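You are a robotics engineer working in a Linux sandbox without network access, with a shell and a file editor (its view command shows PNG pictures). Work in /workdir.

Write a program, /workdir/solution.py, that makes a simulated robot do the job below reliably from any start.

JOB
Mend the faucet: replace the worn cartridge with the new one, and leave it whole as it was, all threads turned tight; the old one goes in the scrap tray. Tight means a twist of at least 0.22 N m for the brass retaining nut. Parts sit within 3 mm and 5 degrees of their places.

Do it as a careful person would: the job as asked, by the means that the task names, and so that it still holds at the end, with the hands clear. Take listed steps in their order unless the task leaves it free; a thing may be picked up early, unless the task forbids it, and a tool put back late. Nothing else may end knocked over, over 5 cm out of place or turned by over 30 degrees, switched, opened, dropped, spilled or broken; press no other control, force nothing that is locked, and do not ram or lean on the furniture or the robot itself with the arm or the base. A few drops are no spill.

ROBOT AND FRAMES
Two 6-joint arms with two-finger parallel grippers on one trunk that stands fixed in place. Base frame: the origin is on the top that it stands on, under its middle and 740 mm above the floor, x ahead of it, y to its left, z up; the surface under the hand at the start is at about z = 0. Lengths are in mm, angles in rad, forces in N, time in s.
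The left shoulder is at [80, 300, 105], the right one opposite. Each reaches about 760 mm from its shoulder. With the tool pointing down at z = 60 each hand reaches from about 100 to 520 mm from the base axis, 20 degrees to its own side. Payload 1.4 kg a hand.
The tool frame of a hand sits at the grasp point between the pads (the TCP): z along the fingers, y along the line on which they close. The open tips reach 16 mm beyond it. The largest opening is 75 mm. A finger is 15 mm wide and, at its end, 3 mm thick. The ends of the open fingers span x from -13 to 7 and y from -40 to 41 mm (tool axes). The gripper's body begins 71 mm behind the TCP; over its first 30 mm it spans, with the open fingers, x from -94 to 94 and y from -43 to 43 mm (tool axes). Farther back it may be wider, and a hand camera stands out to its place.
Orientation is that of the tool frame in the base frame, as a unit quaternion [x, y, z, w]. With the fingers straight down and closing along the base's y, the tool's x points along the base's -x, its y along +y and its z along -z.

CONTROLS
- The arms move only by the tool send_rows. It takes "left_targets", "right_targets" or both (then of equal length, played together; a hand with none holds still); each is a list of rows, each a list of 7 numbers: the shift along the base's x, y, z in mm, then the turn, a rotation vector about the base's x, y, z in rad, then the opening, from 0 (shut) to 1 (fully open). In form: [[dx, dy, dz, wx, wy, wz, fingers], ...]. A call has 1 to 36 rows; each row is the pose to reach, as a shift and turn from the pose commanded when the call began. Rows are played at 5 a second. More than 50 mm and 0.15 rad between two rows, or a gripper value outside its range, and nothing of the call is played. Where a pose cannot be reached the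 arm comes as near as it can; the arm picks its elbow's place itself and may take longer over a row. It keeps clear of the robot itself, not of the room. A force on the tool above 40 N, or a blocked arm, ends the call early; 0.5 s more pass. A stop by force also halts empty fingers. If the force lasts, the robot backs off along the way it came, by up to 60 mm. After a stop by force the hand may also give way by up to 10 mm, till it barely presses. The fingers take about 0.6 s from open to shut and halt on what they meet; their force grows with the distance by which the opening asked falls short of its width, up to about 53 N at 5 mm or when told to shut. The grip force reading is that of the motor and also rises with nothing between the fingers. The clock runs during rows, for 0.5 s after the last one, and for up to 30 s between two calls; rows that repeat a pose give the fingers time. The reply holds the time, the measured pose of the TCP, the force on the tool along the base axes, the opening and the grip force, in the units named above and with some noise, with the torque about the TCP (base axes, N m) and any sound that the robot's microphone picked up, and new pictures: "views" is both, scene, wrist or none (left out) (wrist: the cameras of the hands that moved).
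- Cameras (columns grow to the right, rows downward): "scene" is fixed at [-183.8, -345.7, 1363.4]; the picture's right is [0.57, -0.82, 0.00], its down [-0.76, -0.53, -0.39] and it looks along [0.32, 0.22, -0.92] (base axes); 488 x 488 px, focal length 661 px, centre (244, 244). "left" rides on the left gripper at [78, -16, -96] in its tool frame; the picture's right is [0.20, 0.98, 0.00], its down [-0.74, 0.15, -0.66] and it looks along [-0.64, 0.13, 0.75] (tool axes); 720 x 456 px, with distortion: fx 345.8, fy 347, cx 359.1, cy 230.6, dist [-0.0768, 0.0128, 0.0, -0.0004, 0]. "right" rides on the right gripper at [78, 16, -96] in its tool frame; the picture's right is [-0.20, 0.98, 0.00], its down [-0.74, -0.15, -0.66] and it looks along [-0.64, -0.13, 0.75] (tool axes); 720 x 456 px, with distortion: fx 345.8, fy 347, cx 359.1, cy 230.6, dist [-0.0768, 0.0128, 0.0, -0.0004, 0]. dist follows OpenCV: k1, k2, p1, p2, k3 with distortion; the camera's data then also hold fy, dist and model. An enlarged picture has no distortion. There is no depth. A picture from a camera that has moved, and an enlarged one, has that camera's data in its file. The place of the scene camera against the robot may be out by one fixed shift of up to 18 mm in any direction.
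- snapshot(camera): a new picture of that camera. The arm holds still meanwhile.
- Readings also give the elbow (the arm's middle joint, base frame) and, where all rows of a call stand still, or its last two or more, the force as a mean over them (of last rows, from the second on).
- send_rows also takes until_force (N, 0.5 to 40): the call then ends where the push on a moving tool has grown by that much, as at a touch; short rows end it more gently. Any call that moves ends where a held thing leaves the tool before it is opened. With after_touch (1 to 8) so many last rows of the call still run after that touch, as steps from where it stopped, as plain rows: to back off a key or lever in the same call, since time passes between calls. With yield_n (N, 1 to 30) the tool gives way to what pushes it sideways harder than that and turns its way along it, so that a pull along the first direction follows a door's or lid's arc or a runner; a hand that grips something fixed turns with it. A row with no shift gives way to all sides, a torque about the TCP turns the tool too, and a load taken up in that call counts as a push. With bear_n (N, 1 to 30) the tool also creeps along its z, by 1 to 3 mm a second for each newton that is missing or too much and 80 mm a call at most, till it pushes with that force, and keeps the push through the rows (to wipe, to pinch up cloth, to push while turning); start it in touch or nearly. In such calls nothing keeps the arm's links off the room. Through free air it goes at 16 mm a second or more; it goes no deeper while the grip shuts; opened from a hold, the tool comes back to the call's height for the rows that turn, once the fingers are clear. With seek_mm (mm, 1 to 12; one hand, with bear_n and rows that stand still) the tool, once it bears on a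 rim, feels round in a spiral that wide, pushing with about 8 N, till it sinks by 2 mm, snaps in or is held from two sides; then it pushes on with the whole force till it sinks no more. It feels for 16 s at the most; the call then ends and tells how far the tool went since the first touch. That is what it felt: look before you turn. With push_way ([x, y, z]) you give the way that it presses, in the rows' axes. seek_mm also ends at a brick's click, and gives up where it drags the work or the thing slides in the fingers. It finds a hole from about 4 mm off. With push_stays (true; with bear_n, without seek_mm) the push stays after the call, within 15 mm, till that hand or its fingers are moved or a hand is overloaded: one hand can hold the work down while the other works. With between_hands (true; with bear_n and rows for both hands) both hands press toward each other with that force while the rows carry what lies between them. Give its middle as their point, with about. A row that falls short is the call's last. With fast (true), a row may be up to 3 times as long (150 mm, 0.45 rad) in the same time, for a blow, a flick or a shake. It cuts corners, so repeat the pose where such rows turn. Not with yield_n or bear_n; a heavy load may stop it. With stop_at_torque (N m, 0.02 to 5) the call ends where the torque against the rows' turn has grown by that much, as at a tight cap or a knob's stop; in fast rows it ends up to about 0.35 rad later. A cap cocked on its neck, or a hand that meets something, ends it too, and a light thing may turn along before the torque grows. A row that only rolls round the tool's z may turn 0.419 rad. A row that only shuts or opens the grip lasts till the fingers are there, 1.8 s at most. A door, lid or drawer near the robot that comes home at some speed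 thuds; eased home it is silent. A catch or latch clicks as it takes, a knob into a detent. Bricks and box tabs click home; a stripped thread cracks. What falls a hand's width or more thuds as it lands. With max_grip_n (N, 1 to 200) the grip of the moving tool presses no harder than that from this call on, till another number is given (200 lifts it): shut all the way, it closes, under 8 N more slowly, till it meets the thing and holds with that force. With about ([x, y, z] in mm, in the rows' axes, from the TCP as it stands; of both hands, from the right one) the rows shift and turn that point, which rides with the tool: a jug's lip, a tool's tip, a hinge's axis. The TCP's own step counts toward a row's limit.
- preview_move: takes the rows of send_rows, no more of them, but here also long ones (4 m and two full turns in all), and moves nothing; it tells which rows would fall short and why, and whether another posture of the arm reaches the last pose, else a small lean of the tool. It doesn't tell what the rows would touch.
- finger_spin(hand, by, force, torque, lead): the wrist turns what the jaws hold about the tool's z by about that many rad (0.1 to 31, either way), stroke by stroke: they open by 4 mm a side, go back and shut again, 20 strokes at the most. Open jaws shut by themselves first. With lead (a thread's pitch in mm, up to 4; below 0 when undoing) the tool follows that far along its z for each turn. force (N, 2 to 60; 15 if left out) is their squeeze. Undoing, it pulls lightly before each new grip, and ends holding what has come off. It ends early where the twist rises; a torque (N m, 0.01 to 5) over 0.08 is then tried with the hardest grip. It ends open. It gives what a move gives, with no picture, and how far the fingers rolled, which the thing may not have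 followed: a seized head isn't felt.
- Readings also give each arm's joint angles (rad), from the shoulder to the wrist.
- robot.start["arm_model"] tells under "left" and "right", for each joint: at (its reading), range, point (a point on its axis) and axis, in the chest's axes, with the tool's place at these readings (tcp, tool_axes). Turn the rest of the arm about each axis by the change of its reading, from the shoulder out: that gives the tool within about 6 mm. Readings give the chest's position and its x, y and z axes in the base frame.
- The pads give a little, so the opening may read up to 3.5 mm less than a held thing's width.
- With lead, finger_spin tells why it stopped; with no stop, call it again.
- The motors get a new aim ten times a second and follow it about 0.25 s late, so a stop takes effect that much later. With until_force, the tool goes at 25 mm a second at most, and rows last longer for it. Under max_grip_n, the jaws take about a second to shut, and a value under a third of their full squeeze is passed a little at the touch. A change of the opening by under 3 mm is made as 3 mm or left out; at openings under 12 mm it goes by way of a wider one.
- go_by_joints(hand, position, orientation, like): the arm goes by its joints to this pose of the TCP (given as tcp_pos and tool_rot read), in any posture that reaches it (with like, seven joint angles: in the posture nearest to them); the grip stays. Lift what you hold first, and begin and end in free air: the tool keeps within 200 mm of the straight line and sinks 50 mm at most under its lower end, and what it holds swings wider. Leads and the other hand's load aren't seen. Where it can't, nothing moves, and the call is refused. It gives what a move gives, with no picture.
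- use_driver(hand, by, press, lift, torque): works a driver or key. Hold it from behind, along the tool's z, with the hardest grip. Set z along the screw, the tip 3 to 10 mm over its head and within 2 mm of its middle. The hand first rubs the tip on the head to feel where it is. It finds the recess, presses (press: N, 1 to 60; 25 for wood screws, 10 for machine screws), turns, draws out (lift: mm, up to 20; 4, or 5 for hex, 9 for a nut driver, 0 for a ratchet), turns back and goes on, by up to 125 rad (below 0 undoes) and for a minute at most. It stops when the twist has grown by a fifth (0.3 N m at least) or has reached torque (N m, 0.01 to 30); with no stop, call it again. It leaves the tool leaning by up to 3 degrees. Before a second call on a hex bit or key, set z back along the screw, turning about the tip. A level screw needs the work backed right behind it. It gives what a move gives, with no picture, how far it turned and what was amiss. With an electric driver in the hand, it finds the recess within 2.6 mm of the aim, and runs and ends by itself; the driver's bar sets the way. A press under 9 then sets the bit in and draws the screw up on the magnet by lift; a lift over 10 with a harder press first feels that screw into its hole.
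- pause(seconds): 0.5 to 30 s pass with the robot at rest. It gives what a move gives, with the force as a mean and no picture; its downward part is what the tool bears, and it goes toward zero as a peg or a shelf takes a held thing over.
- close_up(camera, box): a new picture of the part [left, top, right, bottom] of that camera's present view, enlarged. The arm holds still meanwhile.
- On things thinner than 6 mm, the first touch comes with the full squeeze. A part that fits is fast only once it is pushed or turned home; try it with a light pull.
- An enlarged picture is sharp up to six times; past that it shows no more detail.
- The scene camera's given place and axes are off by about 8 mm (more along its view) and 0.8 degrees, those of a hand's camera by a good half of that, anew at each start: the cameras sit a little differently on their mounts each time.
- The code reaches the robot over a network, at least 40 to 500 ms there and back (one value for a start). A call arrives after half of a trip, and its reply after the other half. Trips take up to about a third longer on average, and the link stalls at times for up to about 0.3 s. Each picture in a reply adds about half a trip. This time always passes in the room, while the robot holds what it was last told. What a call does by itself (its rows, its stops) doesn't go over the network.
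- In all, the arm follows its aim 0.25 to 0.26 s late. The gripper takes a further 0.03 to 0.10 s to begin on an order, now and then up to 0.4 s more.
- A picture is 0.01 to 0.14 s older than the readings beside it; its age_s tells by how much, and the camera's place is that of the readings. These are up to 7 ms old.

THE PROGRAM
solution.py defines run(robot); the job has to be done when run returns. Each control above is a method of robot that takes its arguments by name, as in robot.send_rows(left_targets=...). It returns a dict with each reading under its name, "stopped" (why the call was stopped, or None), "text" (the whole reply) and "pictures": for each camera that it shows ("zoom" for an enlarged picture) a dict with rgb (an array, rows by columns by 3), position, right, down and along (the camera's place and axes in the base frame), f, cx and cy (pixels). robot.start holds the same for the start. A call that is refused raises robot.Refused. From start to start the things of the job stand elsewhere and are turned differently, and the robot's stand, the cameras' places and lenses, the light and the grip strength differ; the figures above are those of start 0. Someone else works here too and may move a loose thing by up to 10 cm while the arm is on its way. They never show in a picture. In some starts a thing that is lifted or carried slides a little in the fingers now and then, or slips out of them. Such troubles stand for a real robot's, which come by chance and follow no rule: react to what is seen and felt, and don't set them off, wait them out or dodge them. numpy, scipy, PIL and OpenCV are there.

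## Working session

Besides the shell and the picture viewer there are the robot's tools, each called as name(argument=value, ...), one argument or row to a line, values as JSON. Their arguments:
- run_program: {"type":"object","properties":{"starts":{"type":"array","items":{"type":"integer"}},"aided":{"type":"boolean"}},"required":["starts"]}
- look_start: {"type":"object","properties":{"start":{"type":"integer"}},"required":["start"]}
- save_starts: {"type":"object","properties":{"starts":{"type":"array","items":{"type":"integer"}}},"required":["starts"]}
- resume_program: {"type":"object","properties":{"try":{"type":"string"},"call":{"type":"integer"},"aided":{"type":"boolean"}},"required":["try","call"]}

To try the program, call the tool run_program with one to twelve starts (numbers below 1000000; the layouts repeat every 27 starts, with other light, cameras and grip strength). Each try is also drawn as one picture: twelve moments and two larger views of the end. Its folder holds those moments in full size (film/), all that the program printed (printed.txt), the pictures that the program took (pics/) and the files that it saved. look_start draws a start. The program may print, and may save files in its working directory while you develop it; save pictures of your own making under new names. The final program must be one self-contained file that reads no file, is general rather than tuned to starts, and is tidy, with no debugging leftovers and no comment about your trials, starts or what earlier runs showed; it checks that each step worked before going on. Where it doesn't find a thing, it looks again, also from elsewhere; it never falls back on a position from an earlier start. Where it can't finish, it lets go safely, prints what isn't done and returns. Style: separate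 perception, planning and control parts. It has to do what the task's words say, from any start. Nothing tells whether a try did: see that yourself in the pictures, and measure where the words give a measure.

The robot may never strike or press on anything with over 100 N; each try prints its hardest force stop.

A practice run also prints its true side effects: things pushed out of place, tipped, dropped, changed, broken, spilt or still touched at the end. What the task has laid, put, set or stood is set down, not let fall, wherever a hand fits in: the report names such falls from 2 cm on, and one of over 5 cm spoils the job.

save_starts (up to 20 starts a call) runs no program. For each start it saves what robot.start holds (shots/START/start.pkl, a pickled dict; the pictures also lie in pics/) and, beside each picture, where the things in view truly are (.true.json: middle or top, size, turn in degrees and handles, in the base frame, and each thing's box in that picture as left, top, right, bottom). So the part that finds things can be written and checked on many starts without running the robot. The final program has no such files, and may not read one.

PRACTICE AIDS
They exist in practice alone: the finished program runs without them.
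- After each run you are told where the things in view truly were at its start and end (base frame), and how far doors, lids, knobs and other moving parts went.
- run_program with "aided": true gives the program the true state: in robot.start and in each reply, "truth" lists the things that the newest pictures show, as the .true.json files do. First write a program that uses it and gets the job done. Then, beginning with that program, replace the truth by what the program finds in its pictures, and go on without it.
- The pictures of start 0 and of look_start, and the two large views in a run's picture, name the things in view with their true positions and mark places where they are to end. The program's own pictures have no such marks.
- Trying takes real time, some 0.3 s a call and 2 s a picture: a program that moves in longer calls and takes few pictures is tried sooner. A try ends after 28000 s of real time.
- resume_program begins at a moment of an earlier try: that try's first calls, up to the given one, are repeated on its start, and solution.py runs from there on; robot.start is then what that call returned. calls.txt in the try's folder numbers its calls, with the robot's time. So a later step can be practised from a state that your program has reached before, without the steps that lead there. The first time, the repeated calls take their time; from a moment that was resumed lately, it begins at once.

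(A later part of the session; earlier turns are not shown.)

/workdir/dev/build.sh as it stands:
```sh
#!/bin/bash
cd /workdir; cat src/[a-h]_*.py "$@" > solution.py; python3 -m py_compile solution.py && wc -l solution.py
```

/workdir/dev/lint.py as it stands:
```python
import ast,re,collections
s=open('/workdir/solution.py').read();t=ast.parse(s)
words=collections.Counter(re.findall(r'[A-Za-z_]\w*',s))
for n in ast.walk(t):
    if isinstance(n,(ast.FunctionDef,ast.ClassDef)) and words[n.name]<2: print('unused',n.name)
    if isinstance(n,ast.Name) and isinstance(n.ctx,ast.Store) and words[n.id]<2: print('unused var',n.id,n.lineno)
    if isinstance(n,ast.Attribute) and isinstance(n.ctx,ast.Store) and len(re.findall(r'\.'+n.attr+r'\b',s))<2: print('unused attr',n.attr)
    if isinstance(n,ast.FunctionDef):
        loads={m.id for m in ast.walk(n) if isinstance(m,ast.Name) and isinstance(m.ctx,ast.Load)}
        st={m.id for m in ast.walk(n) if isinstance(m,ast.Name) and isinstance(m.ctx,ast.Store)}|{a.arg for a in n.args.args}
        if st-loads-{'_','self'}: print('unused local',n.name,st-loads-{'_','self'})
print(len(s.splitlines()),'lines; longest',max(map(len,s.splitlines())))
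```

```bash
cd /workdir; cat src/f_plan.py
```

```text
PAD = np.array([0.0, 0.0, 10.0])     # where the pads take hold, in the tool frame
HAND_BALLS = np.array([(x, side * y, z, radius) for side in (1, -1) for x, y, z, radius in [
    (82, 16, -104, 26), (0, 0, -110, 45), (0, 0, -180, 45), (0, 42, -54, 12), (-58, 42, -56, 12),
    (-45, 18, -88, 18), (-77, 18, -88, 18), (-92, 30, -73, 3), (92, 35, -84, 3)]])
FINGER_POINTS = [(x, y, z) for xs, y, z in [((-7, 7), 3, 15), ((-17, 7), 5, 2), ((-28, -10, 7), 8, -12),
                                            ((-42, -17, 7), 15, -28), ((-56, -25, 7), 22, -45)] for x in xs]
TRAVEL_HEIGHT = 215
# From where the left arm looks the table over: its azimuth, and how the hand is turned from that, in degrees.
STATIONS = [(80, -90), *((azimuth, 90) for azimuth in range(60, -61, -20)), (-60, 110), (-55, -90)]
WORK_DEPTH = 450    # farther ahead than this, the hand comes near what stands behind the work
SLACKS = 0, 9, 17   # mm by which the hand's generous balls are shrunk: as a rule, and where nothing else will do
PLAY = 28           # mm by which the fingers open wider than a part


class Grip:
    """A way to hold a part: the pads' pose in the part's frame, the width between them,
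    and by how much that may turn out otherwise."""

    def __init__(self, pads, width, leeway=2.5):
        self.tool, self.width, self.leeway = pads @ shift(-PAD), width, leeway


def upright_grips(part, leans=(0, 4, 8, 12, 16, 20, 25, 30, 35, 40)):
    return [Grip(hand_pose(Z * (part.tips + 5 * np.cos(lean) + 7.5 * abs(np.sin(lean))), facing, lean), part.width)
            for lean in np.multiply(leans, DEG) for facing in part.facings]


def tipping_grips(part):
    """Grips on a lying cartridge's neck that also suit it standing."""
    return [Grip(hand_pose(Z * 127.5, facing, -54 * DEG), part.width) for facing in ALL_ROUND]


def waist_grips(part):
    """Grips from the side or from beneath, for a part that has fallen over."""
    height, width = part.waist
    return [Grip(hand_pose(Z * height, facing, sign * lean), width)
            for lean in np.arange(60, 151, 15) * DEG for sign in (1, -1) for facing in ALL_ROUND]


def rough_grips(part):
    """Grips from above on a part, however it lies. They serve to shift it to a roomier place."""
    points, grips = carry(part.pose, np.vstack([solid.edges(1000 * X)[:, :3] for solid in part.solids])), []
    holds = [(Z * part.waist[0], 56), *part.handles]
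    for (hold, widest), facing, lean in itertools.product(holds, ALL_ROUND, (0, 0.25, 0.5, -0.25, -0.5, -0.7)):
        pads = hand_pose(carry(part.pose, hold), facing, lean)
        pads[2, 3] = max(pads[2, 3], points[:, 2].min() + 7)
        x, y, _ = np.abs(carry(inverse(pads), points)).T
        if (width := 2 * y[x < 14].max()) < widest:
            grips.append(Grip(inverse(part.pose) @ pads, width, width - 10))
    return grips


def obstacles_for(world, part=None):
    robot = [([POLE], HOME)] + [([PEDESTAL], shift(chain.base)) for chain in world.chains]
    tray = [] if world.tray is None else [(TRAY, world.tray)]
    return robot + tray + [([NOZZLE], world.faucet.pose)] + world.bodies(without=[part])


def arm_balls(chain, tool):
    """The hand's balls, with those round the motors of the wrist where they hang low."""
    motors = [point for point in chain.unfold(chain.fold(tool))[0][3:5] if point[2] < 205]
    return np.array([*HAND_BALLS, *((*carry(inverse(tool), point), 38) for point in motors)])


def clearance(tool, obstacles, slack=0, balls=HAND_BALLS):
    """The gap between the hand, without its fingertips, and the table or an obstacle."""
    centres = carry(tool, balls[:, :3])
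    gaps = [centres[:, 2]]
    for solids, pose in obstacles:
        local = carry(inverse(pose), centres)
        gaps += [solid.distance(local) for solid in solids]
    return (np.min(gaps, 0) - np.maximum(balls[:, 3] - slack, 0)).min()


def finger_clearance(tool, opening, obstacles):
    """The gap between the open fingers and an obstacle."""
    points = carry(tool, [(x, side * (opening / 2 + y), z) for side in (1, -1) for x, y, z in FINGER_POINTS])
    return min(solid.distance(carry(inverse(pose), points)).min() for solids, pose in obstacles for solid in solids)


def is_roomy(tool, obstacles):
    """Whether the wide open hand is well clear of everything, and can swing round beside the robot's post."""
    return (np.hypot(*carry(tool, -100 * Z)[:2]) > 160 and clearance(tool, obstacles) > 25
            and finger_clearance(tool, 75, obstacles) > 25)


def is_handy(chain, tool):
    """Whether the arm is at ease in this pose, with the hand well away from its foot."""
    out = np.linalg.norm((carry(tool, HAND_BALLS[:, :3]) - chain.base)[:, :2], axis=1) - HAND_BALLS[:, 3]
    return out.min() > 105 and chain.margin(tool) > 0.25


def overreach(tool, balls=HAND_BALLS):
    """How far the hand stands out beyond the depth of the work."""
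    return max(np.max(carry(tool, balls[:, :3])[:, 0] + balls[:, 3]) - WORK_DEPTH, 0)


def strain(chain, tool, obstacles, slack=0):
    """How awkward it is to go straight up from this pose; infinite where it cannot be done."""
    tools, lean = [tool, raised(tool, 30)], np.arccos(np.clip(-tool[2, 2], -1, 1))
    if lean > 1 or abs(tool[2, 1]) > 0.2 or (margin := min(map(chain.margin, tools))) < 0.06:
        return np.inf
    balls = arm_balls(chain, tool)
    gap = min(clearance(each, obstacles, slack, balls) for each in tools)
    if gap < 5 or any(are_alike(tool, each, 0.2) for each in chain.barred):
        return np.inf
    return (0.5 * lean + 0.1 * abs(chain.joints_for(tool)[5]) + 2 * max(0.12 - margin, 0)
            + 0.01 * max(25 - gap, 0) + 0.01 * overreach(tool, balls))


def finger_room(part, grip, obstacles):
    """How wide the fingers open to take a part, and the gap that this leaves them to it and to its neighbours."""
    ways = []
    for play in (PLAY, 18, 11):
        opening = min(grip.width + play, 75)
        ways.append((opening, min(finger_clearance(part.pose @ grip.tool, opening, obstacles), play / 2 - 2)))
        if ways[-1][1] > 5 or isinstance(part.carrier, Faucet):
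            break
    return best_of(ways)


def taking_strain(world, chain, part, grip, slack):
    """The strain of taking a part where it is, where the open fingers need room too."""
    tool, obstacles = part.pose @ grip.tool, obstacles_for(world, part)
    cost = strain(chain, tool, obstacles, slack)
    if part.carrier is world.table and np.isfinite(cost):
        cost += 0.08 * max(6 - finger_room(part, grip, obstacles)[1], 0)
    return cost


def free_places(world, chain, part, rest):
    """Poses of the part on bare table near the arm; the roomy ones, and those handy for its next use, first."""
    x, y = GRID[..., 0], np.abs(GRID[..., 1])
    free = ~world.table.taken & (x < WORK_DEPTH)
    for other in world.parts:
        if other.carrier is world.table and other is not part:
            for solid in other.solids:
                free &= np.linalg.norm((GRID - carry(other.pose, solid.middle))[..., :2], axis=2) > 36
    room = CELL * cv2.distanceTransform(np.pad(free, 1).astype(np.uint8), cv2.DIST_L2, 5)[1:-1, 1:-1]
    _, patches = cv2.connectedComponents((room > 12).astype(np.uint8))
    ahead = (np.abs(GRID - chain.base - 220 * X) < (100, 130, 1)).all(-1)
    out = np.linalg.norm(GRID - chain.base, axis=2)
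    usable = np.isin(patches, patches[ahead & (room > 12)]) & (room > 30) & (out > 170) & (out < 390)
    usable &= (np.hypot(x, y) > 210) & (x > 130)
    use = place(world.tray if part is world.worn else world.faucet.pose)
    user = min((each.base for each in world.chains), key=lambda base: np.linalg.norm(base - use))
    score = np.minimum(room, 60) - 0.15 * np.abs(np.linalg.norm(GRID - user, axis=2) - 250)
    score -= 0.1 * np.maximum(y - 420, 0) + 0.2 * np.maximum(np.abs(x - 260) - 70, 0)
    score[~usable] = -np.inf
    poses = []
    while len(poses) < 100 and np.isfinite(score.max()):
        spot = GRID[np.unravel_index(score.argmax(), score.shape)]
        score[np.linalg.norm(GRID - spot, axis=2) < 40] = -np.inf
        for pose in turns_of(shift(spot), ALL_ROUND):
            cells = (carry(pose @ rest, [solid.middle for solid in part.solids]) - GRID[0, 0])[:, :2] / CELL
            if sample(room, cells[None]).min() > 26:
                poses.append(pose @ rest)
    return poses


class Move:
    """An arm takes a part by a grip, to bring it to a goal or, without one, to the other hand."""

    def __init__(self, cost, chain, grip, goal=None):
        self.cost, self.chain, self.grip, self.goal = cost, chain, grip, goal


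def takes_of(world, part, grips, slack):
    """The ways for either arm to take a part by one of the grips, the easiest first.
    A grip like one that has failed comes late, and is left out once it has failed twice."""
    takes = []
    for grip in grips:
        failures = sum(are_alike(part.pose @ grip.tool, tool) for tool in part.tried)
        if failures < 2:
            takes += [Move(taking_strain(world, chain, part, grip, slack) + failures, chain, grip)
                      for chain in world.chains]
    return sorted((take for take in takes if np.isfinite(take.cost)), key=lambda take: take.cost)


def easiest_move(world, part, takes, goals_of):
    """The easiest move from one of the takes to one of `goals_of(chain)`, or None."""
    obstacles, best, goals = obstacles_for(world, part), Move(np.inf, None, None), {}
    for take in takes:
        if take.cost >= best.cost:
            break
        if take.chain not in goals:
            goals[take.chain] = goals_of(take.chain)
        for rank, goal in enumerate(goals[take.chain]):
            cost = take.cost + strain(take.chain, goal @ take.grip.tool, obstacles) + 0.001 * rank
            if cost < best.cost:
                best = Move(cost, take.chain, take.grip, goal)
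    return best if best.chain else None


def plan_move(world, part, goals):
    """The next move with a part: to one of the goals if that can be done, else to a better place or stance.
    None if the part is out of reach."""
    obstacles, upright, backward = obstacles_for(world, part), upright_grips(part), upright_grips(part, (-15, -28))

    def suits(chain, grip, pose):
        return np.isfinite(strain(chain, pose @ grip.tool, obstacles))

    def standing(chain):
        places = free_places(world, chain, part, part.rest)
        onward = [(each, grip) for each in world.chains for grip in upright
                  if any(suits(each, grip, goal) for goal in goals)]
        return [pose for pose in places if not onward or any(suits(*way, pose) for way in onward)]

    def lying(chain):
        places = free_places(world, chain, part, shift(17 * Z) @ turn(Y * np.pi / 2) @ shift(-110 * Z))
        return [pose for pose in places if any(is_handy(chain, pose @ grip.tool) and suits(chain, grip, pose)
                                               for grip in tipping_grips(part))]

    def as_it_is(chain):
        return free_places(world, chain, part, shift(22 * Z - part.bulk) @ part.pose)

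    options = []
    if tilt_of(part.pose) < 1.2:
        options += [(upright, lambda chain: goals), (upright, standing), (backward, standing)]
    if isinstance(part, Cartridge):
        options += [(tipping_grips(part), standing), (waist_grips(part), lying)]
    for slack in SLACKS:
        for grips, goals_of in options:
            if move := easiest_move(world, part, takes_of(world, part, grips, slack), goals_of):
                return move
        takes = takes_of(world, part, waist_grips(part), slack)
        takes.sort(key=lambda take: take.cost - 0.1 * min(taking_over(part, take.grip.tool)[0], 8))
        for take in takes[:12]:
            if plan_hand_over(world, part, take.grip.tool, take.chain):
                return take
        if slack and (move := easiest_move(world, part, takes_of(world, part, rough_grips(part), slack), as_it_is)):
            return move
    return None


def taking_over(part, held):
    """The widest gap that a hand can keep from one that holds a part, and the grips from the top that keep it."""
    shut, opened = ([(fingers(part.waist[1] + play), held)] for play in (0, PLAY))

    def gap(grip):
        centres = [carry(tool, HAND_BALLS[:, :3]) for tool in (held, grip.tool)]
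        bodies = np.linalg.norm(centres[0][:, None] - centres[1], axis=2) - HAND_BALLS[:, 3] - HAND_BALLS[:, 3:]
        return min(finger_clearance(grip.tool, grip.width + PLAY, shut),
                   finger_clearance(grip.tool, grip.width, shut + opened), bodies.min() / 5)

    grips = upright_grips(part, leans=[0])
    gaps = np.array([gap(grip) for grip in grips])
    return gaps.max(), list(itertools.compress(grips, gaps > min(gaps.max() - 1, 8)))


def plan_hand_over(world, part, held, giver):
    """Where an arm whose tool is at `held` on a part holds it up, and the other arm's grip; or None."""
    taker = next(chain for chain in world.chains if chain is not giver)
    obstacles, grips, best, way = obstacles_for(world, part), taking_over(part, held)[1], 0.12, None

    def ease(chain, tool):
        margin = min(chain.margin(tool), chain.margin(tool @ shift(-90 * Z)))
        return min(margin, clearance(tool, obstacles) / 100) if margin > best else margin

    spots = itertools.product((240, 310), (-60, 0, 60), (280,))
    for spot, swing, slope, roll in itertools.product(spots, (60, 90, 120), (30, 60, 75, 90, 120), ALL_ROUND):
        pose = turn(Z * np.sign(taker.base[1]) * swing * DEG) @ turn(Y * slope * DEG) @ turn(Z * roll)
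        pose = shift(spot) @ pose @ shift(-part.solids[0].middle)
        giving = ease(giver, pose @ held)
        for grip in grips if giving > best else ():
            if (both := min(giving, ease(taker, pose @ grip.tool))) > best:
                best, way = both, (pose, grip)
    return way


def turning_pose(part, facing):
    """The hand straight above a part on the faucet, to turn it."""
    return hand_pose(carry(part.pose, Z * (part.tips + 5.5)), facing) @ shift(-PAD)


def turning_range(chain, part, obstacles):
    """The widest range of facings through which the hand can turn a part on the faucet."""
    facings = chain.outward(part.middle) + np.arange(-105, 106, 5) * DEG
    tight = [clearance(turning_pose(part, facing), obstacles) < 12 for facing in facings]
    blocked = [-1, *np.flatnonzero(tight), len(facings)]
    widest = np.argmax(np.diff(blocked))
    if blocked[widest + 1] - blocked[widest] < 15:
        raise Trouble(f"there is no room to turn the {part.name}")
    return facings[blocked[widest] + 1], facings[blocked[widest + 1] - 1]


def way_up(chain, pose):
    """Poses from this one straight up into the free air above everything. Close to the arm's foot they bend outward."""
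    rise, out = max(TRAVEL_HEIGHT - pose[2, 3], 0), (place(pose) - chain.base) * (1, 1, 0)
    away = unit(out) * max(165 - np.linalg.norm(out), 0)
    shares = np.linspace(0, 1, int(np.ceil(rise / 35)) + 1)
    return [shift(Z * rise * share + away * share ** 2) @ pose for share in shares]


def way_across(chain, *ends):
    """Poses to pass between two poses in the free air, so that the hand neither sinks nor meets the robot's post."""
    def way(*poses):
        joints = [chain.joints_for(chain.within_reach(pose)) for pose in poses]
        return [chain.pose_at(each) for each in np.linspace(*joints, 8)]

    outer, corners = np.sign(chain.base[1]), []
    if min(clearance(pose, [([POLE], HOME)]) for pose in way(*ends)) < 10:
        corners = [turn(Z * max(-outer * chain.outward(place(end)) - 0.8, 0) * outer, chain.base) @ end for end in ends]
    low = [way_up(chain, pose)[-1] for pose in way(*corners or ends)[1:-1] if pose[2, 3] < TRAVEL_HEIGHT - 6]
    return corners[:1] + low + corners[1:]


def route(chain, start, goal):
    """Poses that lead from one pose to another by way of the free air above everything."""
    up, down = way_up(chain, start), way_up(chain, goal)[::-1]
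    return up[1:] + way_across(chain, up[-1], down[0]) + down


def viewpoints(world, chain, eye, point, stations, reaches):
    """Two poses that the arm `reaches`, from which a camera at `eye` on the hand sees a point from different sides.
    They are aimed at the point, or else taken from the stations."""
    obstacles, poses = obstacles_for(world), [station.tool for station in stations if station.shows(point)]
    tangent, hand = heading(chain.outward(point) - np.pi / 2), [*fingers(75), HOUSING]
    for facing, lean, out, rise in itertools.product(ALL_ROUND, (0, -0.2, -0.4), (0, 0.25, 0.5), (60, 85, 130, 190)):
        pose = turn(tangent * out) @ hand_pose(0, facing, lean)
        back = carry(pose, eye)
        pose = shift(point + back * rise / back[2]) @ pose
        if 130 < pose[2, 3] < 250 and chain.margin(pose) > 0.05 and is_roomy(pose, obstacles):
            poses.append(pose)

    def cost(pose):
        around, back = point + 15 * np.array([X + Z, Y + Z, Z - X, Z - Y]), unit(carry(pose, eye) - point)
        askance = 1 - back @ unit(pose[:3, :3] @ eye)
        return (hidden_by([*obstacles, (hand, pose)], around, carry(pose, eye)).mean() + 3 * abs(back[2] - 0.8)
                + 4 * askance + 0.01 * overreach(pose))

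    def cheapest(prices, otherwise=None):
        return next((poses[i] for i in np.argsort(prices)[:30] if reaches(poses[i])), otherwise)

    costs = np.array([cost(pose) for pose in poses])
    if (first := cheapest(costs)) is None:
        return []
    apart = [min(np.linalg.norm(turn_between(carry(pose, eye) - point, carry(first, eye) - point)), 1)
             for pose in poses]
    return [first, cheapest(costs - 2 * np.array(apart), first)]


def overview_pose(chain, azimuth, out, swivel):
    """The hand high up with its camera looking down on the table beside it."""
    return hand_pose(chain.base + out * heading(azimuth) + 225 * Z, azimuth + swivel, -25 * DEG)
```

```bash
cd /workdir; echo '{}' > dev/cfg.json; bash dev/build.sh && python3 dev/lint.py; cp solution.py bak/solution_049.py; rm -rf bak/src_049; cp -r src bak/src_049; diff bak/solution_043.py solution.py
```

```text
2222 solution.py
unused run
unused local edges {'eye'}
2222 lines; longest 120
703a704
>     slack    how far it may stand aside, and lean, on the faucet before it is home
708c709
<     facings, handles, period = ALL_ROUND, [], 0
---
>     facings, handles, period, slack = ALL_ROUND, [], 0, (0.1, 0.005)
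784c785
<     rest, falls, wobble = shift(-77 * Z), Part.falls[:2], (0.2, 0.2, 0.002)
---
>     rest, falls, wobble, slack = shift(-77 * Z), Part.falls[:2], (0.2, 0.2, 0.002), (0.5, 0.025)
928c929,930
<         spread = [0.1, 0.1, 4, 0.005, 0.005, part.wobble[2]]
---
>         aside, lean = part.slack
>         spread = [aside, aside, 4, lean, lean, part.wobble[2]]
936c938
<         return local[2, 3], yaw_of(local)
---
>         return part.bulk_at(local)[2] - part.bulk_at(HOME)[2], yaw_of(local)
2134c2136
<         for _ in range(6):
---
>         for _ in range(8):
```

run_program(
  starts=[148,149,150,151,152,153,154,155,156,157,158,159],
)

```text
start 148: the program ran to its end; ended at 782 s after 421 calls; force stops 0; side effects: none; picture: runs/049_start148/film.png
truly, at the start (base frame, mm): old kitchen faucet middle [230.0, -99.0, 64.0], turned -105.0 degrees; new cartridge middle [334.0, -361.0, 38.0], turned -154.0 degrees; chrome dome middle [172.0, -158.0, 129.0], turned -105.0 degrees; faucet lever middle [140.0, -150.0, 155.0], turned -105.0 degrees; faucet scrap top [372.0, 187.0, 4.0], turned -103.0 degrees; scrap tray middle [372.0, 187.0, 15.0], turned -103.0 degrees; leaflet middle [545.0, -157.0, 133.0], turned -90.0 degrees; spare part board middle [325.0, -475.0, 8.0], turned -56.0 degrees
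truly, at the end (base frame, mm): old kitchen faucet middle [230.0, -99.0, 64.0], turned -105.0 degrees; chrome dome middle [172.0, -158.0, 129.0], turned -105.0 degrees; faucet lever middle [140.0, -150.0, 155.0], turned -105.0 degrees; worn cartridge middle [366.0, 182.0, 42.0], turned -42.0 degrees; faucet scrap top [372.0, 187.0, 4.0], turned -103.0 degrees; spare part board middle [325.0, -475.0, 8.0], turned -56.0 degrees; scrap tray middle [372.0, 187.0, 15.0], turned -103.0 degrees; leaflet middle [545.0, -157.0, 133.0], turned -90.0 degrees
Done: stand the new cartridge up.
Done: take the lever off.
Done: take the dome off.
Done: unscrew the nut.
Done: take the worn cartridge out.
Done: put the new cartridge in.
Done: screw the nut on tight.
Done: put the dome on.
Done: put the lever on.
Done: see the worn cartridge in the tray.

start 149: the program ran to its end; ended at 819 s after 479 calls; force stops 0; side effects: none; picture: runs/049_start149/film.png
truly, at the start (base frame, mm): old kitchen faucet middle [262.0, 90.0, 64.0], turned -77.0 degrees; new cartridge middle [323.0, -329.0, 17.0], turned -169.0 degrees; chrome dome middle [239.0, 11.0, 129.0], turned -77.0 degrees; faucet lever middle [206.0, 4.0, 155.0], turned -77.0 degrees; faucet scrap top [349.0, 313.0, 4.0], turned -95.0 degrees; scrap tray middle [349.0, 313.0, 15.0], turned -95.0 degrees; spare part board middle [293.0, -214.0, 8.0], turned -98.0 degrees; leaflet middle [544.0, 69.0, 133.0], turned -91.0 degrees; work light cord middle [819.0, -336.0, 52.0]
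truly, at the end (base frame, mm): old kitchen faucet middle [262.0, 90.0, 64.0], turned -77.0 degrees; chrome dome middle [239.0, 11.0, 129.0], turned -77.0 degrees; faucet lever middle [206.0, 4.0, 155.0], turned -77.0 degrees; worn cartridge middle [347.0, 305.0, 42.0], turned -4.0 degrees; faucet scrap top [349.0, 313.0, 4.0], turned -95.0 degrees; scrap tray middle [349.0, 313.0, 15.0], turned -95.0 degrees; spare part board middle [293.0, -214.0, 8.0], turned -98.0 degrees
Done: stand the new cartridge up.
Done: take the lever off.
Done: take the dome off.
Done: unscrew the nut.
Done: take the worn cartridge out.
Done: put the new cartridge in.
Done: screw the nut on tight.
Done: put the dome on.
Done: put the lever on.
Done: see the worn cartridge in the tray.

start 150: the program ran to its end; ended at 835 s after 469 calls; force stops 0; side effects: none; picture: runs/049_start150/film.png
truly, at the start (base frame, mm): old kitchen faucet middle [254.0, 35.0, 64.0], turned -67.0 degrees; new cartridge middle [254.0, -331.0, 17.0], turned -104.0 degrees; chrome dome middle [245.0, -48.0, 129.0], turned -67.0 degrees; faucet lever middle [215.0, -61.0, 155.0], turned -67.0 degrees; faucet scrap top [292.0, 292.0, 4.0], turned -115.0 degrees; scrap tray middle [292.0, 292.0, 15.0], turned -115.0 degrees; spare part board middle [292.0, -224.0, 8.0], turned -117.0 degrees; leaflet middle [540.0, 138.0, 133.0], turned -92.0 degrees; work light cord middle [819.0, -286.0, 52.0]
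truly, at the end (base frame, mm): old kitchen faucet middle [254.0, 35.0, 64.0], turned -67.0 degrees; chrome dome middle [245.0, -48.0, 129.0], turned -68.0 degrees; faucet lever middle [215.0, -61.0, 155.0], turned -67.0 degrees; worn cartridge middle [291.0, 284.0, 42.0], turned -9.0 degrees; faucet scrap top [292.0, 292.0, 4.0], turned -115.0 degrees; scrap tray middle [292.0, 292.0, 15.0], turned -115.0 degrees; spare part board middle [292.0, -224.0, 8.0], turned -117.0 degrees; leaflet middle [540.0, 138.0, 133.0], turned -92.0 degrees
Done: stand the new cartridge up.
Done: take the lever off.
Done: take the dome off.
Done: unscrew the nut.
Done: take the worn cartridge out.
Done: put the new cartridge in.
Done: screw the nut on tight.
Done: put the dome on.
Done: put the lever on.
Done: see the worn cartridge in the tray.

start 151: the program ran to its end; ended at 703 s after 429 calls; force stops 0; side effects: none; picture: runs/049_start151/film.png
truly, at the start (base frame, mm): old kitchen faucet middle [217.0, 37.0, 64.0], turned -94.0 degrees; new cartridge middle [264.0, -145.0, 38.0], turned 135.0 degrees; chrome dome middle [172.0, -33.0, 129.0], turned -94.0 degrees; faucet lever middle [138.0, -30.0, 155.0], turned -94.0 degrees; faucet scrap top [314.0, 350.0, 4.0], turned -102.0 degrees; spare part board middle [342.0, -240.0, 8.0], turned -89.0 degrees; scrap tray middle [314.0, 350.0, 15.0], turned -102.0 degrees; leaflet middle [550.0, 52.0, 133.0], turned -92.0 degrees; work light cord middle [819.0, -336.0, 52.0]
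truly, at the end (base frame, mm): old kitchen faucet middle [217.0, 37.0, 64.0], turned -94.0 degrees; chrome dome middle [172.0, -33.0, 129.0], turned -95.0 degrees; faucet lever middle [138.0, -30.0, 155.0], turned -95.0 degrees; worn cartridge middle [310.0, 344.0, 42.0], turned -12.0 degrees; faucet scrap top [314.0, 350.0, 4.0], turned -102.0 degrees; scrap tray middle [314.0, 350.0, 15.0], turned -102.0 degrees; spare part board middle [342.0, -240.0, 8.0], turned -89.0 degrees
Done: stand the new cartridge up.
Done: take the lever off.
Done: take the dome off.
Done: unscrew the nut.
Done: take the worn cartridge out.
Done: put the new cartridge in.
Done: screw the nut on tight.
Done: put the dome on.
Done: put the lever on.
Done: see the worn cartridge in the tray.

start 152: the program ran to its end; ended at 703 s after 461 calls; force stops 0; side effects: none; picture: runs/049_start152/film.png
truly, at the start (base frame, mm): old kitchen faucet middle [230.0, -22.0, 64.0], turned -62.0 degrees; new cartridge middle [344.0, -240.0, 38.0], turned -125.0 degrees; chrome dome middle [229.0, -105.0, 129.0], turned -62.0 degrees; faucet lever middle [200.0, -121.0, 155.0], turned -62.0 degrees; faucet scrap top [279.0, 231.0, 4.0], turned -95.0 degrees; scrap tray middle [279.0, 231.0, 15.0], turned -95.0 degrees; spare part board middle [261.0, -291.0, 8.0], turned -89.0 degrees; leaflet middle [544.0, -55.0, 133.0], turned -91.0 degrees; work light cord middle [819.0, -436.0, 52.0]
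truly, at the end (base frame, mm): old kitchen faucet middle [230.0, -22.0, 64.0], turned -62.0 degrees; chrome dome middle [229.0, -105.0, 129.0], turned -61.0 degrees; faucet lever middle [200.0, -121.0, 155.0], turned -61.0 degrees; worn cartridge middle [269.0, 224.0, 42.0], turned -20.0 degrees; faucet scrap top [279.0, 231.0, 4.0], turned -95.0 degrees; spare part board middle [261.0, -291.0, 8.0], turned -89.0 degrees; scrap tray middle [279.0, 231.0, 15.0], turned -95.0 degrees
Done: stand the new cartridge up.
Done: take the lever off.
Done: take the dome off.
Done: unscrew the nut.
Done: take the worn cartridge out.
Done: put the new cartridge in.
Done: screw the nut on tight.
Done: put the dome on.
Done: put the lever on.
Done: see the worn cartridge in the tray.

start 153: the program ran to its end; ended at 896 s after 466 calls; force stops 0; side effects: none; picture: runs/049_start153/film.png
truly, at the start (base frame, mm): old kitchen faucet middle [213.0, 73.0, 64.0], turned -141.0 degrees; new cartridge middle [321.0, -342.0, 38.0], turned -115.0 degrees; chrome dome middle [132.0, 59.0, 129.0], turned -141.0 degrees; faucet lever middle [111.0, 85.0, 155.0], turned -141.0 degrees; scrap tray middle [334.0, 329.0, 15.0], turned -68.0 degrees; spare part board middle [266.0, -227.0, 8.0], turned -63.0 degrees; leaflet middle [489.0, 16.0, 133.0], turned -88.0 degrees; work light cord middle [769.0, -386.0, 52.0]
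truly, at the end (base frame, mm): old kitchen faucet middle [213.0, 73.0, 64.0], turned -141.0 degrees; chrome dome middle [132.0, 59.0, 129.0], turned -142.0 degrees; faucet lever middle [110.0, 85.0, 155.0], turned -141.0 degrees; worn cartridge middle [324.0, 322.0, 42.0], turned -70.0 degrees; faucet scrap top [334.0, 329.0, 4.0], turned -68.0 degrees; scrap tray middle [334.0, 329.0, 15.0], turned -68.0 degrees; spare part board middle [266.0, -227.0, 8.0], turned -63.0 degrees
Done: stand the new cartridge up.
Done: take the lever off.
Done: take the dome off.
Done: unscrew the nut.
Done: take the worn cartridge out.
Done: put the new cartridge in.
Done: screw the nut on tight.
Done: put the dome on.
Done: put the lever on.
Done: see the worn cartridge in the tray.

start 154: the program ran to its end; ended at 853 s after 444 calls; force stops 0; side effects: none; picture: runs/049_start154/film.png
truly, at the start (base frame, mm): old kitchen faucet middle [256.0, 86.0, 64.0], turned -109.0 degrees; new cartridge middle [261.0, -173.0, 38.0], turned -122.0 degrees; chrome dome middle [194.0, 31.0, 129.0], turned -109.0 degrees; faucet lever middle [163.0, 42.0, 155.0], turned -109.0 degrees; faucet scrap top [278.0, 374.0, 4.0], turned -114.0 degrees; spare part board middle [302.0, -272.0, 8.0], turned -96.0 degrees; scrap tray middle [278.0, 374.0, 15.0], turned -114.0 degrees; leaflet middle [552.0, 80.0, 133.0], turned -88.0 degrees; work light cord middle [819.0, -336.0, 52.0]
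truly, at the end (base frame, mm): old kitchen faucet middle [256.0, 86.0, 64.0], turned -109.0 degrees; chrome dome middle [194.0, 31.0, 129.0], turned -109.0 degrees; faucet lever middle [162.0, 42.0, 155.0], turned -109.0 degrees; worn cartridge middle [275.0, 370.0, 42.0], turned -24.0 degrees; faucet scrap top [278.0, 374.0, 4.0], turned -114.0 degrees; scrap tray middle [278.0, 374.0, 15.0], turned -114.0 degrees; spare part board middle [302.0, -272.0, 8.0], turned -96.0 degrees; leaflet middle [552.0, 80.0, 133.0], turned -88.0 degrees
Done: stand the new cartridge up.
Done: take the lever off.
Done: take the dome off.
Done: unscrew the nut.
Done: take the worn cartridge out.
Done: put the new cartridge in.
Done: screw the nut on tight.
Done: put the dome on.
Done: put the lever on.
Done: see the worn cartridge in the tray.

start 155: the program ran to its end; ended at 831 s after 510 calls; force stops 0; side effects: none; picture: runs/049_start155/film.png
truly, at the start (base frame, mm): old kitchen faucet middle [231.0, -10.0, 64.0], turned -65.0 degrees; new cartridge middle [310.0, -289.0, 17.0], turned 180.0 degrees; chrome dome middle [226.0, -93.0, 129.0], turned -65.0 degrees; faucet lever middle [195.0, -107.0, 155.0], turned -65.0 degrees; faucet scrap top [319.0, 285.0, 4.0], turned -98.0 degrees; scrap tray middle [319.0, 285.0, 15.0], turned -98.0 degrees; spare part board middle [334.0, -398.0, 8.0], turned -93.0 degrees; leaflet middle [542.0, 15.0, 133.0], turned -86.0 degrees; work light cord middle [819.0, -436.0, 52.0]
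truly, at the end (base frame, mm): old kitchen faucet middle [231.0, -10.0, 64.0], turned -65.0 degrees; chrome dome middle [226.0, -93.0, 129.0], turned -65.0 degrees; faucet lever middle [195.0, -107.0, 155.0], turned -65.0 degrees; worn cartridge middle [311.0, 279.0, 42.0], turned -9.0 degrees; faucet scrap top [319.0, 285.0, 4.0], turned -98.0 degrees; spare part board middle [334.0, -398.0, 8.0], turned -93.0 degrees; scrap tray middle [319.0, 285.0, 15.0], turned -98.0 degrees
Done: stand the new cartridge up.
Done: take the lever off.
Done: take the dome off.
Done: unscrew the nut.
Done: take the worn cartridge out.
Trouble: a part slipped from the fingers.
Done: put the new cartridge in.
Done: screw the nut on tight.
Done: put the dome on.
Done: put the lever on.
Done: see the worn cartridge in the tray.

start 156: the program ran to its end; ended at 752 s after 458 calls; force stops 0; side effects: none; picture: runs/049_start156/film.png
truly, at the start (base frame, mm): old kitchen faucet middle [274.0, 99.0, 64.0], turned -73.0 degrees; new cartridge middle [276.0, -134.0, 38.0], turned 91.0 degrees; chrome dome middle [257.0, 18.0, 129.0], turned -73.0 degrees; faucet lever middle [225.0, 8.0, 155.0], turned -73.0 degrees; scrap tray middle [275.0, 415.0, 15.0], turned -90.0 degrees; leaflet middle [510.0, 100.0, 133.0], turned -90.0 degrees; spare part board middle [210.0, -183.0, 8.0], turned -80.0 degrees; work light cord middle [769.0, -286.0, 52.0]
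truly, at the end (base frame, mm): old kitchen faucet middle [274.0, 99.0, 64.0], turned -73.0 degrees; chrome dome middle [257.0, 18.0, 129.0], turned -72.0 degrees; faucet lever middle [225.0, 8.0, 155.0], turned -73.0 degrees; worn cartridge middle [273.0, 405.0, 42.0], turned 11.0 degrees; faucet scrap top [275.0, 415.0, 4.0], turned -90.0 degrees; scrap tray middle [275.0, 415.0, 15.0], turned -90.0 degrees; spare part board middle [210.0, -183.0, 8.0], turned -80.0 degrees; leaflet middle [510.0, 100.0, 133.0], turned -90.0 degrees
Done: stand the new cartridge up.
Done: take the lever off.
Done: take the dome off.
Done: unscrew the nut.
Done: take the worn cartridge out.
Trouble: a part slipped from the fingers.
Done: put the new cartridge in.
Done: screw the nut on tight.
Done: put the dome on.
Done: put the lever on.
Done: see the worn cartridge in the tray.

start 157: the program ran to its end; ended at 789 s after 441 calls; force stops 0; side effects: none; picture: runs/049_start157/film.png
truly, at the start (base frame, mm): old kitchen faucet middle [208.0, 65.0, 64.0], turned -49.0 degrees; new cartridge middle [321.0, -239.0, 38.0], turned -116.0 degrees; chrome dome middle [225.0, -16.0, 129.0], turned -49.0 degrees; faucet lever middle [200.0, -38.0, 155.0], turned -49.0 degrees; faucet scrap top [329.0, 415.0, 4.0], turned -75.0 degrees; scrap tray middle [329.0, 415.0, 15.0], turned -75.0 degrees; spare part board middle [266.0, -153.0, 8.0], turned -90.0 degrees; leaflet middle [554.0, 115.0, 133.0], turned -89.0 degrees; work light cord middle [819.0, -236.0, 52.0]
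truly, at the end (base frame, mm): old kitchen faucet middle [208.0, 65.0, 64.0], turned -49.0 degrees; chrome dome middle [225.0, -16.0, 129.0], turned -48.0 degrees; faucet lever middle [200.0, -38.0, 155.0], turned -48.0 degrees; worn cartridge middle [334.0, 413.0, 42.0], turned 42.0 degrees; faucet scrap top [329.0, 415.0, 4.0], turned -75.0 degrees; scrap tray middle [329.0, 415.0, 15.0], turned -75.0 degrees; spare part board middle [266.0, -153.0, 8.0], turned -90.0 degrees; leaflet middle [554.0, 115.0, 133.0], turned -89.0 degrees
Done: stand the new cartridge up.
Done: take the lever off.
Done: take the dome off.
Done: unscrew the nut.
Done: take the worn cartridge out.
Done: put the new cartridge in.
Done: screw the nut on tight.
Done: put the dome on.
Done: put the lever on.
Done: see the worn cartridge in the tray.

start 158: the program ran to its end; ended at 862 s after 495 calls; force stops 0; side effects: none; picture: runs/049_start158/film.png
truly, at the start (base frame, mm): old kitchen faucet middle [227.0, -51.0, 64.0], turned -132.0 degrees; new cartridge middle [247.0, -396.0, 38.0], turned 161.0 degrees; chrome dome middle [148.0, -78.0, 129.0], turned -132.0 degrees; faucet lever middle [123.0, -55.0, 155.0], turned -132.0 degrees; faucet scrap top [354.0, 206.0, 4.0], turned -124.0 degrees; scrap tray middle [354.0, 206.0, 15.0], turned -124.0 degrees; spare part board middle [290.0, -351.0, 8.0], turned -112.0 degrees; leaflet middle [501.0, -130.0, 133.0], turned -91.0 degrees; work light cord middle [769.0, -486.0, 52.0]
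truly, at the end (base frame, mm): old kitchen faucet middle [227.0, -51.0, 64.0], turned -132.0 degrees; chrome dome middle [148.0, -78.0, 129.0], turned -131.0 degrees; faucet lever middle [123.0, -55.0, 155.0], turned -132.0 degrees; worn cartridge middle [347.0, 205.0, 42.0], turned -77.0 degrees; faucet scrap top [354.0, 206.0, 4.0], turned -124.0 degrees; spare part board middle [290.0, -351.0, 8.0], turned -112.0 degrees; scrap tray middle [354.0, 206.0, 15.0], turned -124.0 degrees; leaflet middle [501.0, -130.0, 133.0], turned -91.0 degrees
Done: stand the new cartridge up.
Done: take the lever off.
Done: take the dome off.
Done: unscrew the nut.
Done: take the worn cartridge out.
Done: put the new cartridge in.
Trouble: the nut is not where it was.
Done: screw the nut on tight.
Done: put the dome on.
Done: put the lever on.
Done: see the worn cartridge in the tray.

start 159: the program ran to its end; ended at 683 s after 422 calls; force stops 0; side effects: none; picture: runs/049_start159/film.png
truly, at the start (base frame, mm): old kitchen faucet middle [222.0, -89.0, 64.0], turned -90.0 degrees; new cartridge middle [368.0, -309.0, 38.0], turned 40.0 degrees; chrome dome middle [182.0, -162.0, 129.0], turned -90.0 degrees; faucet lever middle [148.0, -162.0, 155.0], turned -90.0 degrees; faucet scrap top [298.0, 219.0, 4.0], turned -51.0 degrees; scrap tray middle [298.0, 219.0, 15.0], turned -51.0 degrees; spare part board middle [258.0, -385.0, 8.0], turned -101.0 degrees; leaflet middle [543.0, -64.0, 133.0], turned -89.0 degrees; work light cord middle [819.0, -436.0, 52.0]
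truly, at the end (base frame, mm): old kitchen faucet middle [222.0, -89.0, 64.0], turned -90.0 degrees; chrome dome middle [182.0, -162.0, 129.0], turned -89.0 degrees; faucet lever middle [148.0, -162.0, 155.0], turned -89.0 degrees; worn cartridge middle [297.0, 212.0, 42.0], turned -35.0 degrees; faucet scrap top [298.0, 219.0, 4.0], turned -51.0 degrees; spare part board middle [258.0, -385.0, 8.0], turned -101.0 degrees; scrap tray middle [298.0, 219.0, 15.0], turned -51.0 degrees
Done: stand the new cartridge up.
Done: take the lever off.
Done: take the dome off.
Done: unscrew the nut.
Done: take the worn cartridge out.
Done: put the new cartridge in.
Done: screw the nut on tight.
Done: put the dome on.
Done: put the lever on.
Done: see the worn cartridge in the tray.
```

```bash
cd /workdir; cat /tmp/m.py; ls runs/049_start148 runs/049_start148/film; ls runs/049_start148/pics | tail -8
```

```text
import sys,glob,cv2,numpy as np
def mont(paths,out,cols=6,size=210):
    ims=[]
    for p in paths:
        im=cv2.imread(p);k=size/max(im.shape[:2]);im=cv2.resize(im,None,fx=k,fy=k,interpolation=cv2.INTER_AREA)
        im=(255*(im/255.)**.8).astype(np.uint8)
        im=cv2.copyMakeBorder(im,0,size-im.shape[0],0,size-im.shape[1],0)
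        cv2.putText(im,p.split('start')[-1].replace('/pics/',' ').split('_')[0],(3,14),0,.5,(0,255,255),1);ims.append(im)
    ims+=[ims[0]*0]*(-len(ims)%cols)
    cv2.imwrite(out,np.vstack([np.hstack(ims[i:i+cols]) for i in range(0,len(ims),cols)]))
if __name__=='__main__':
    run,a,b=sys.argv[1],int(sys.argv[2]),int(sys.argv[3])
    P=[p for p in sorted(glob.glob(f'/workdir/runs/{run}/pics/*_zoom.png')) if a<=int(p.split('/')[-1].split('_')[0])<=b]
    mont(P,sys.argv[4],*map(int,sys.argv[5:]))
runs/049_start148:
calls.txt
film
film.png
pics
printed.txt
solution.py

runs/049_start148/film:
00_0s.png
01_26s.png
02_67s.png
03_96s.png
04_139s.png
05_177s.png
06_257s.png
07_320s.png
08_453s.png
09_569s.png
10_738s.png
11_782s.png
462_zoom.json
462_zoom.png
468_left.json
468_left.png
469_left.json
469_left.png
470_zoom.json
470_zoom.png
```

View /workdir/runs/049_start158/film.png

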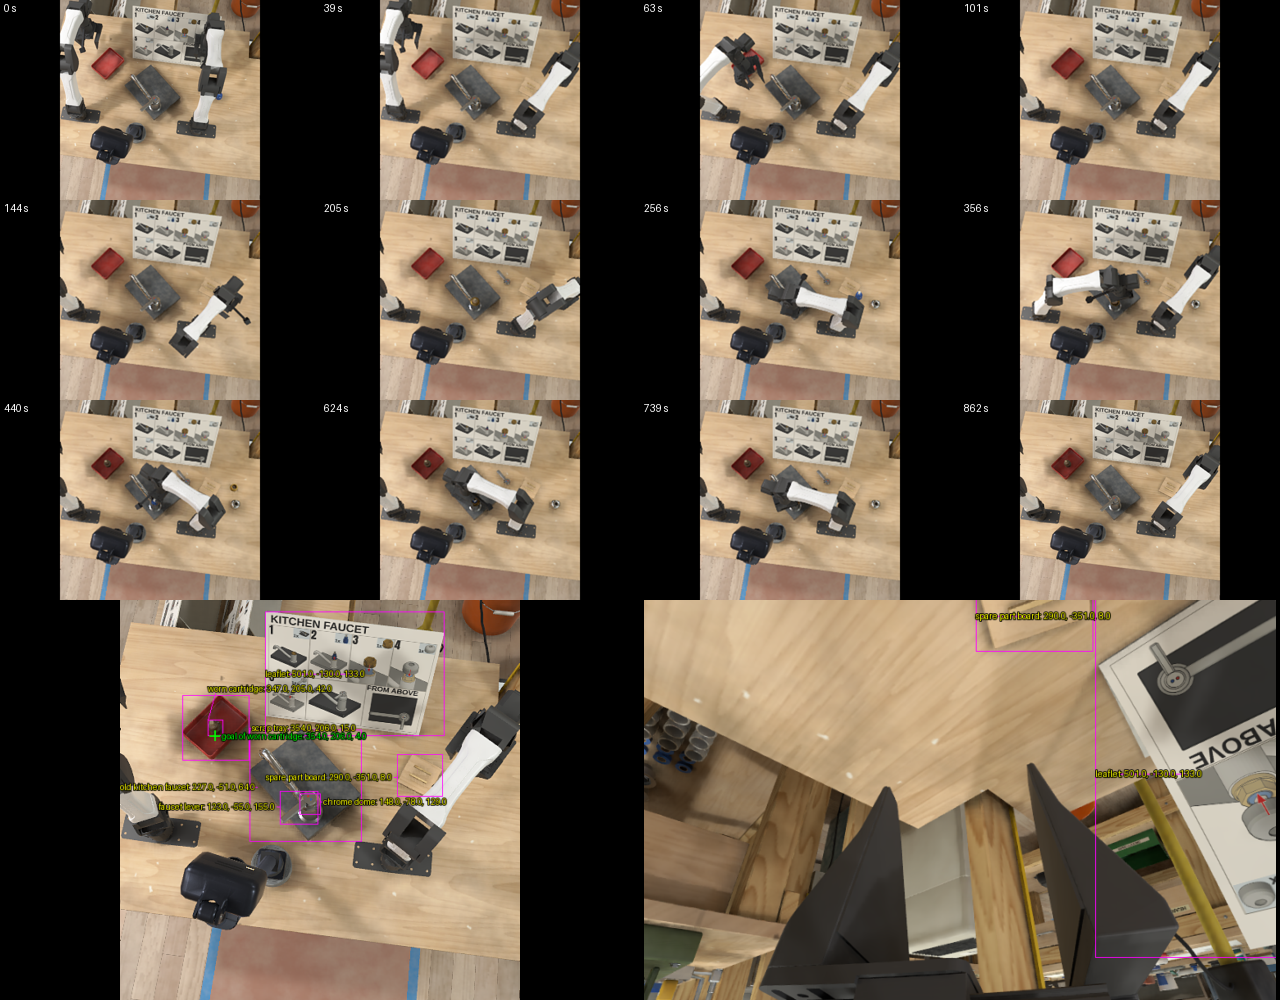

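```bash
cd /workdir; head -12 runs/049_start148/calls.txt | cut -c1-250; tail -32 runs/049_start148/calls.txt | cut -c1-200; ls /tmp/*.py; ls -t dev | head -20
```

```text
1 1.5 s send_rows
2 3.1 s send_rows
3 4.2 s go_by_joints
4 7.0 s send_rows
5 7.3 s snapshot
6 12.9 s send_rows
7 13.2 s snapshot
8 15.0 s send_rows
9 15.3 s snapshot
10 17.1 s send_rows
11 17.4 s snapshot
12 19.2 s send_rows
390 734.7 s snapshot
391 735.2 s close_up
392 738.2 s send_rows
393 738.5 s snapshot
394 738.9 s close_up
395 741.4 s send_rows
396 744.1 s send_rows
397 748.7 s send_rows
398 749.0 s snapshot
399 749.5 s close_up
400 753.3 s send_rows
401 753.6 s snapshot
402 754.1 s close_up
403 758.0 s send_rows
404 758.3 s snapshot
405 758.8 s close_up
406 761.2 s send_rows
407 763.0 s send_rows
408 764.6 s send_rows
409 766.0 s send_rows
410 767.2 s send_rows
411 768.8 s send_rows
412 769.1 s snapshot
413 769.5 s close_up
414 772.6 s send_rows
415 773.8 s send_rows
416 774.9 s go_by_joints
417 777.5 s send_rows
418 777.8 s snapshot
419 778.4 s snapshot
420 778.9 s close_up
421 781.9 s send_rows
/tmp/chk.py
/tmp/d.py
/tmp/e.py
/tmp/ed.py
/tmp/ed1.py
/tmp/ed2.py
/tmp/ed3.py
/tmp/g.py
/tmp/lay.py
/tmp/m.py
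/tmp/m2.py
/tmp/sol_029.py
/tmp/t.py
/tmp/tr.py
cfg.json
seat3.py
seat2.py
seat.py
t88.py
taken
x6.py
e21.py
t87.py
t86.py
e20.py
t85.py
e19.py
mock.py
t84.py
x5.py
dbg.py
e18.py
e17.py
t83.py
```

```bash
cd /workdir; cat /tmp/m2.py; echo ----; cat /tmp/chk.py | head -40; cat runs/049_start148/printed.txt; cat runs/049_start148/pics/470_zoom.json
```

```text
import sys,glob;sys.path.insert(0,'/tmp')
from m import *
runs=sorted(glob.glob('/workdir/runs/043_start*'));P=[]
for r in runs:
    Z=sorted(glob.glob(r+'/pics/*_zoom.png'));n=[int(p.split('/')[-1].split('_')[0]) for p in Z]
    gaps=[i for i in range(1,len(n)) if n[i]-n[i-1]>35]
    P+=[Z[gaps[-1]],Z[-2],Z[-1]]
mont(P,'/workdir/v.png',6,260)
im=cv2.imread('/workdir/v.png');rows=[im[i*260:i*260+170] for i in range(6)];cv2.imwrite('/workdir/v.png',np.vstack(rows))
----
exec(open('/workdir/dev/mock.py').read().split("STEP=['']")[0])
n=[0]
def pv(s,**k): n[0]+=1; assert np.isfinite(list(k.values())[0]).all(); return dict(text='x')
Mock.preview_move=pv
exec(open('/workdir/dev/x4.py').read()); G=[];M=Mock(0);os.chdir('/tmp');run(M);print(n)
Done: stand the new cartridge up.
Done: take the lever off.
Done: take the dome off.
Done: unscrew the nut.
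Done: take the worn cartridge out.
Done: put the new cartridge in.
Done: screw the nut on tight.
Done: put the dome on.
Done: put the lever on.
Done: see the worn cartridge in the tray.
{"position": [411.3, 167.6, 349.7], "right": [-0.9709, 0.0731, -0.2283], "down": [0.0038, 0.957, 0.2902], "along": [0.2396, 0.2809, -0.9293], "f": 1080.2, "cx": -71.6, "cy": 529.1, "age_s": 0.022}
```

```bash
cd /workdir; sed -i "s#'/workdir/runs/043_start\*'#'/workdir/runs/'+sys.argv[1]+'_start*'#" /tmp/m2.py; python3 /tmp/m2.py 049
```

```text
(no output)
```

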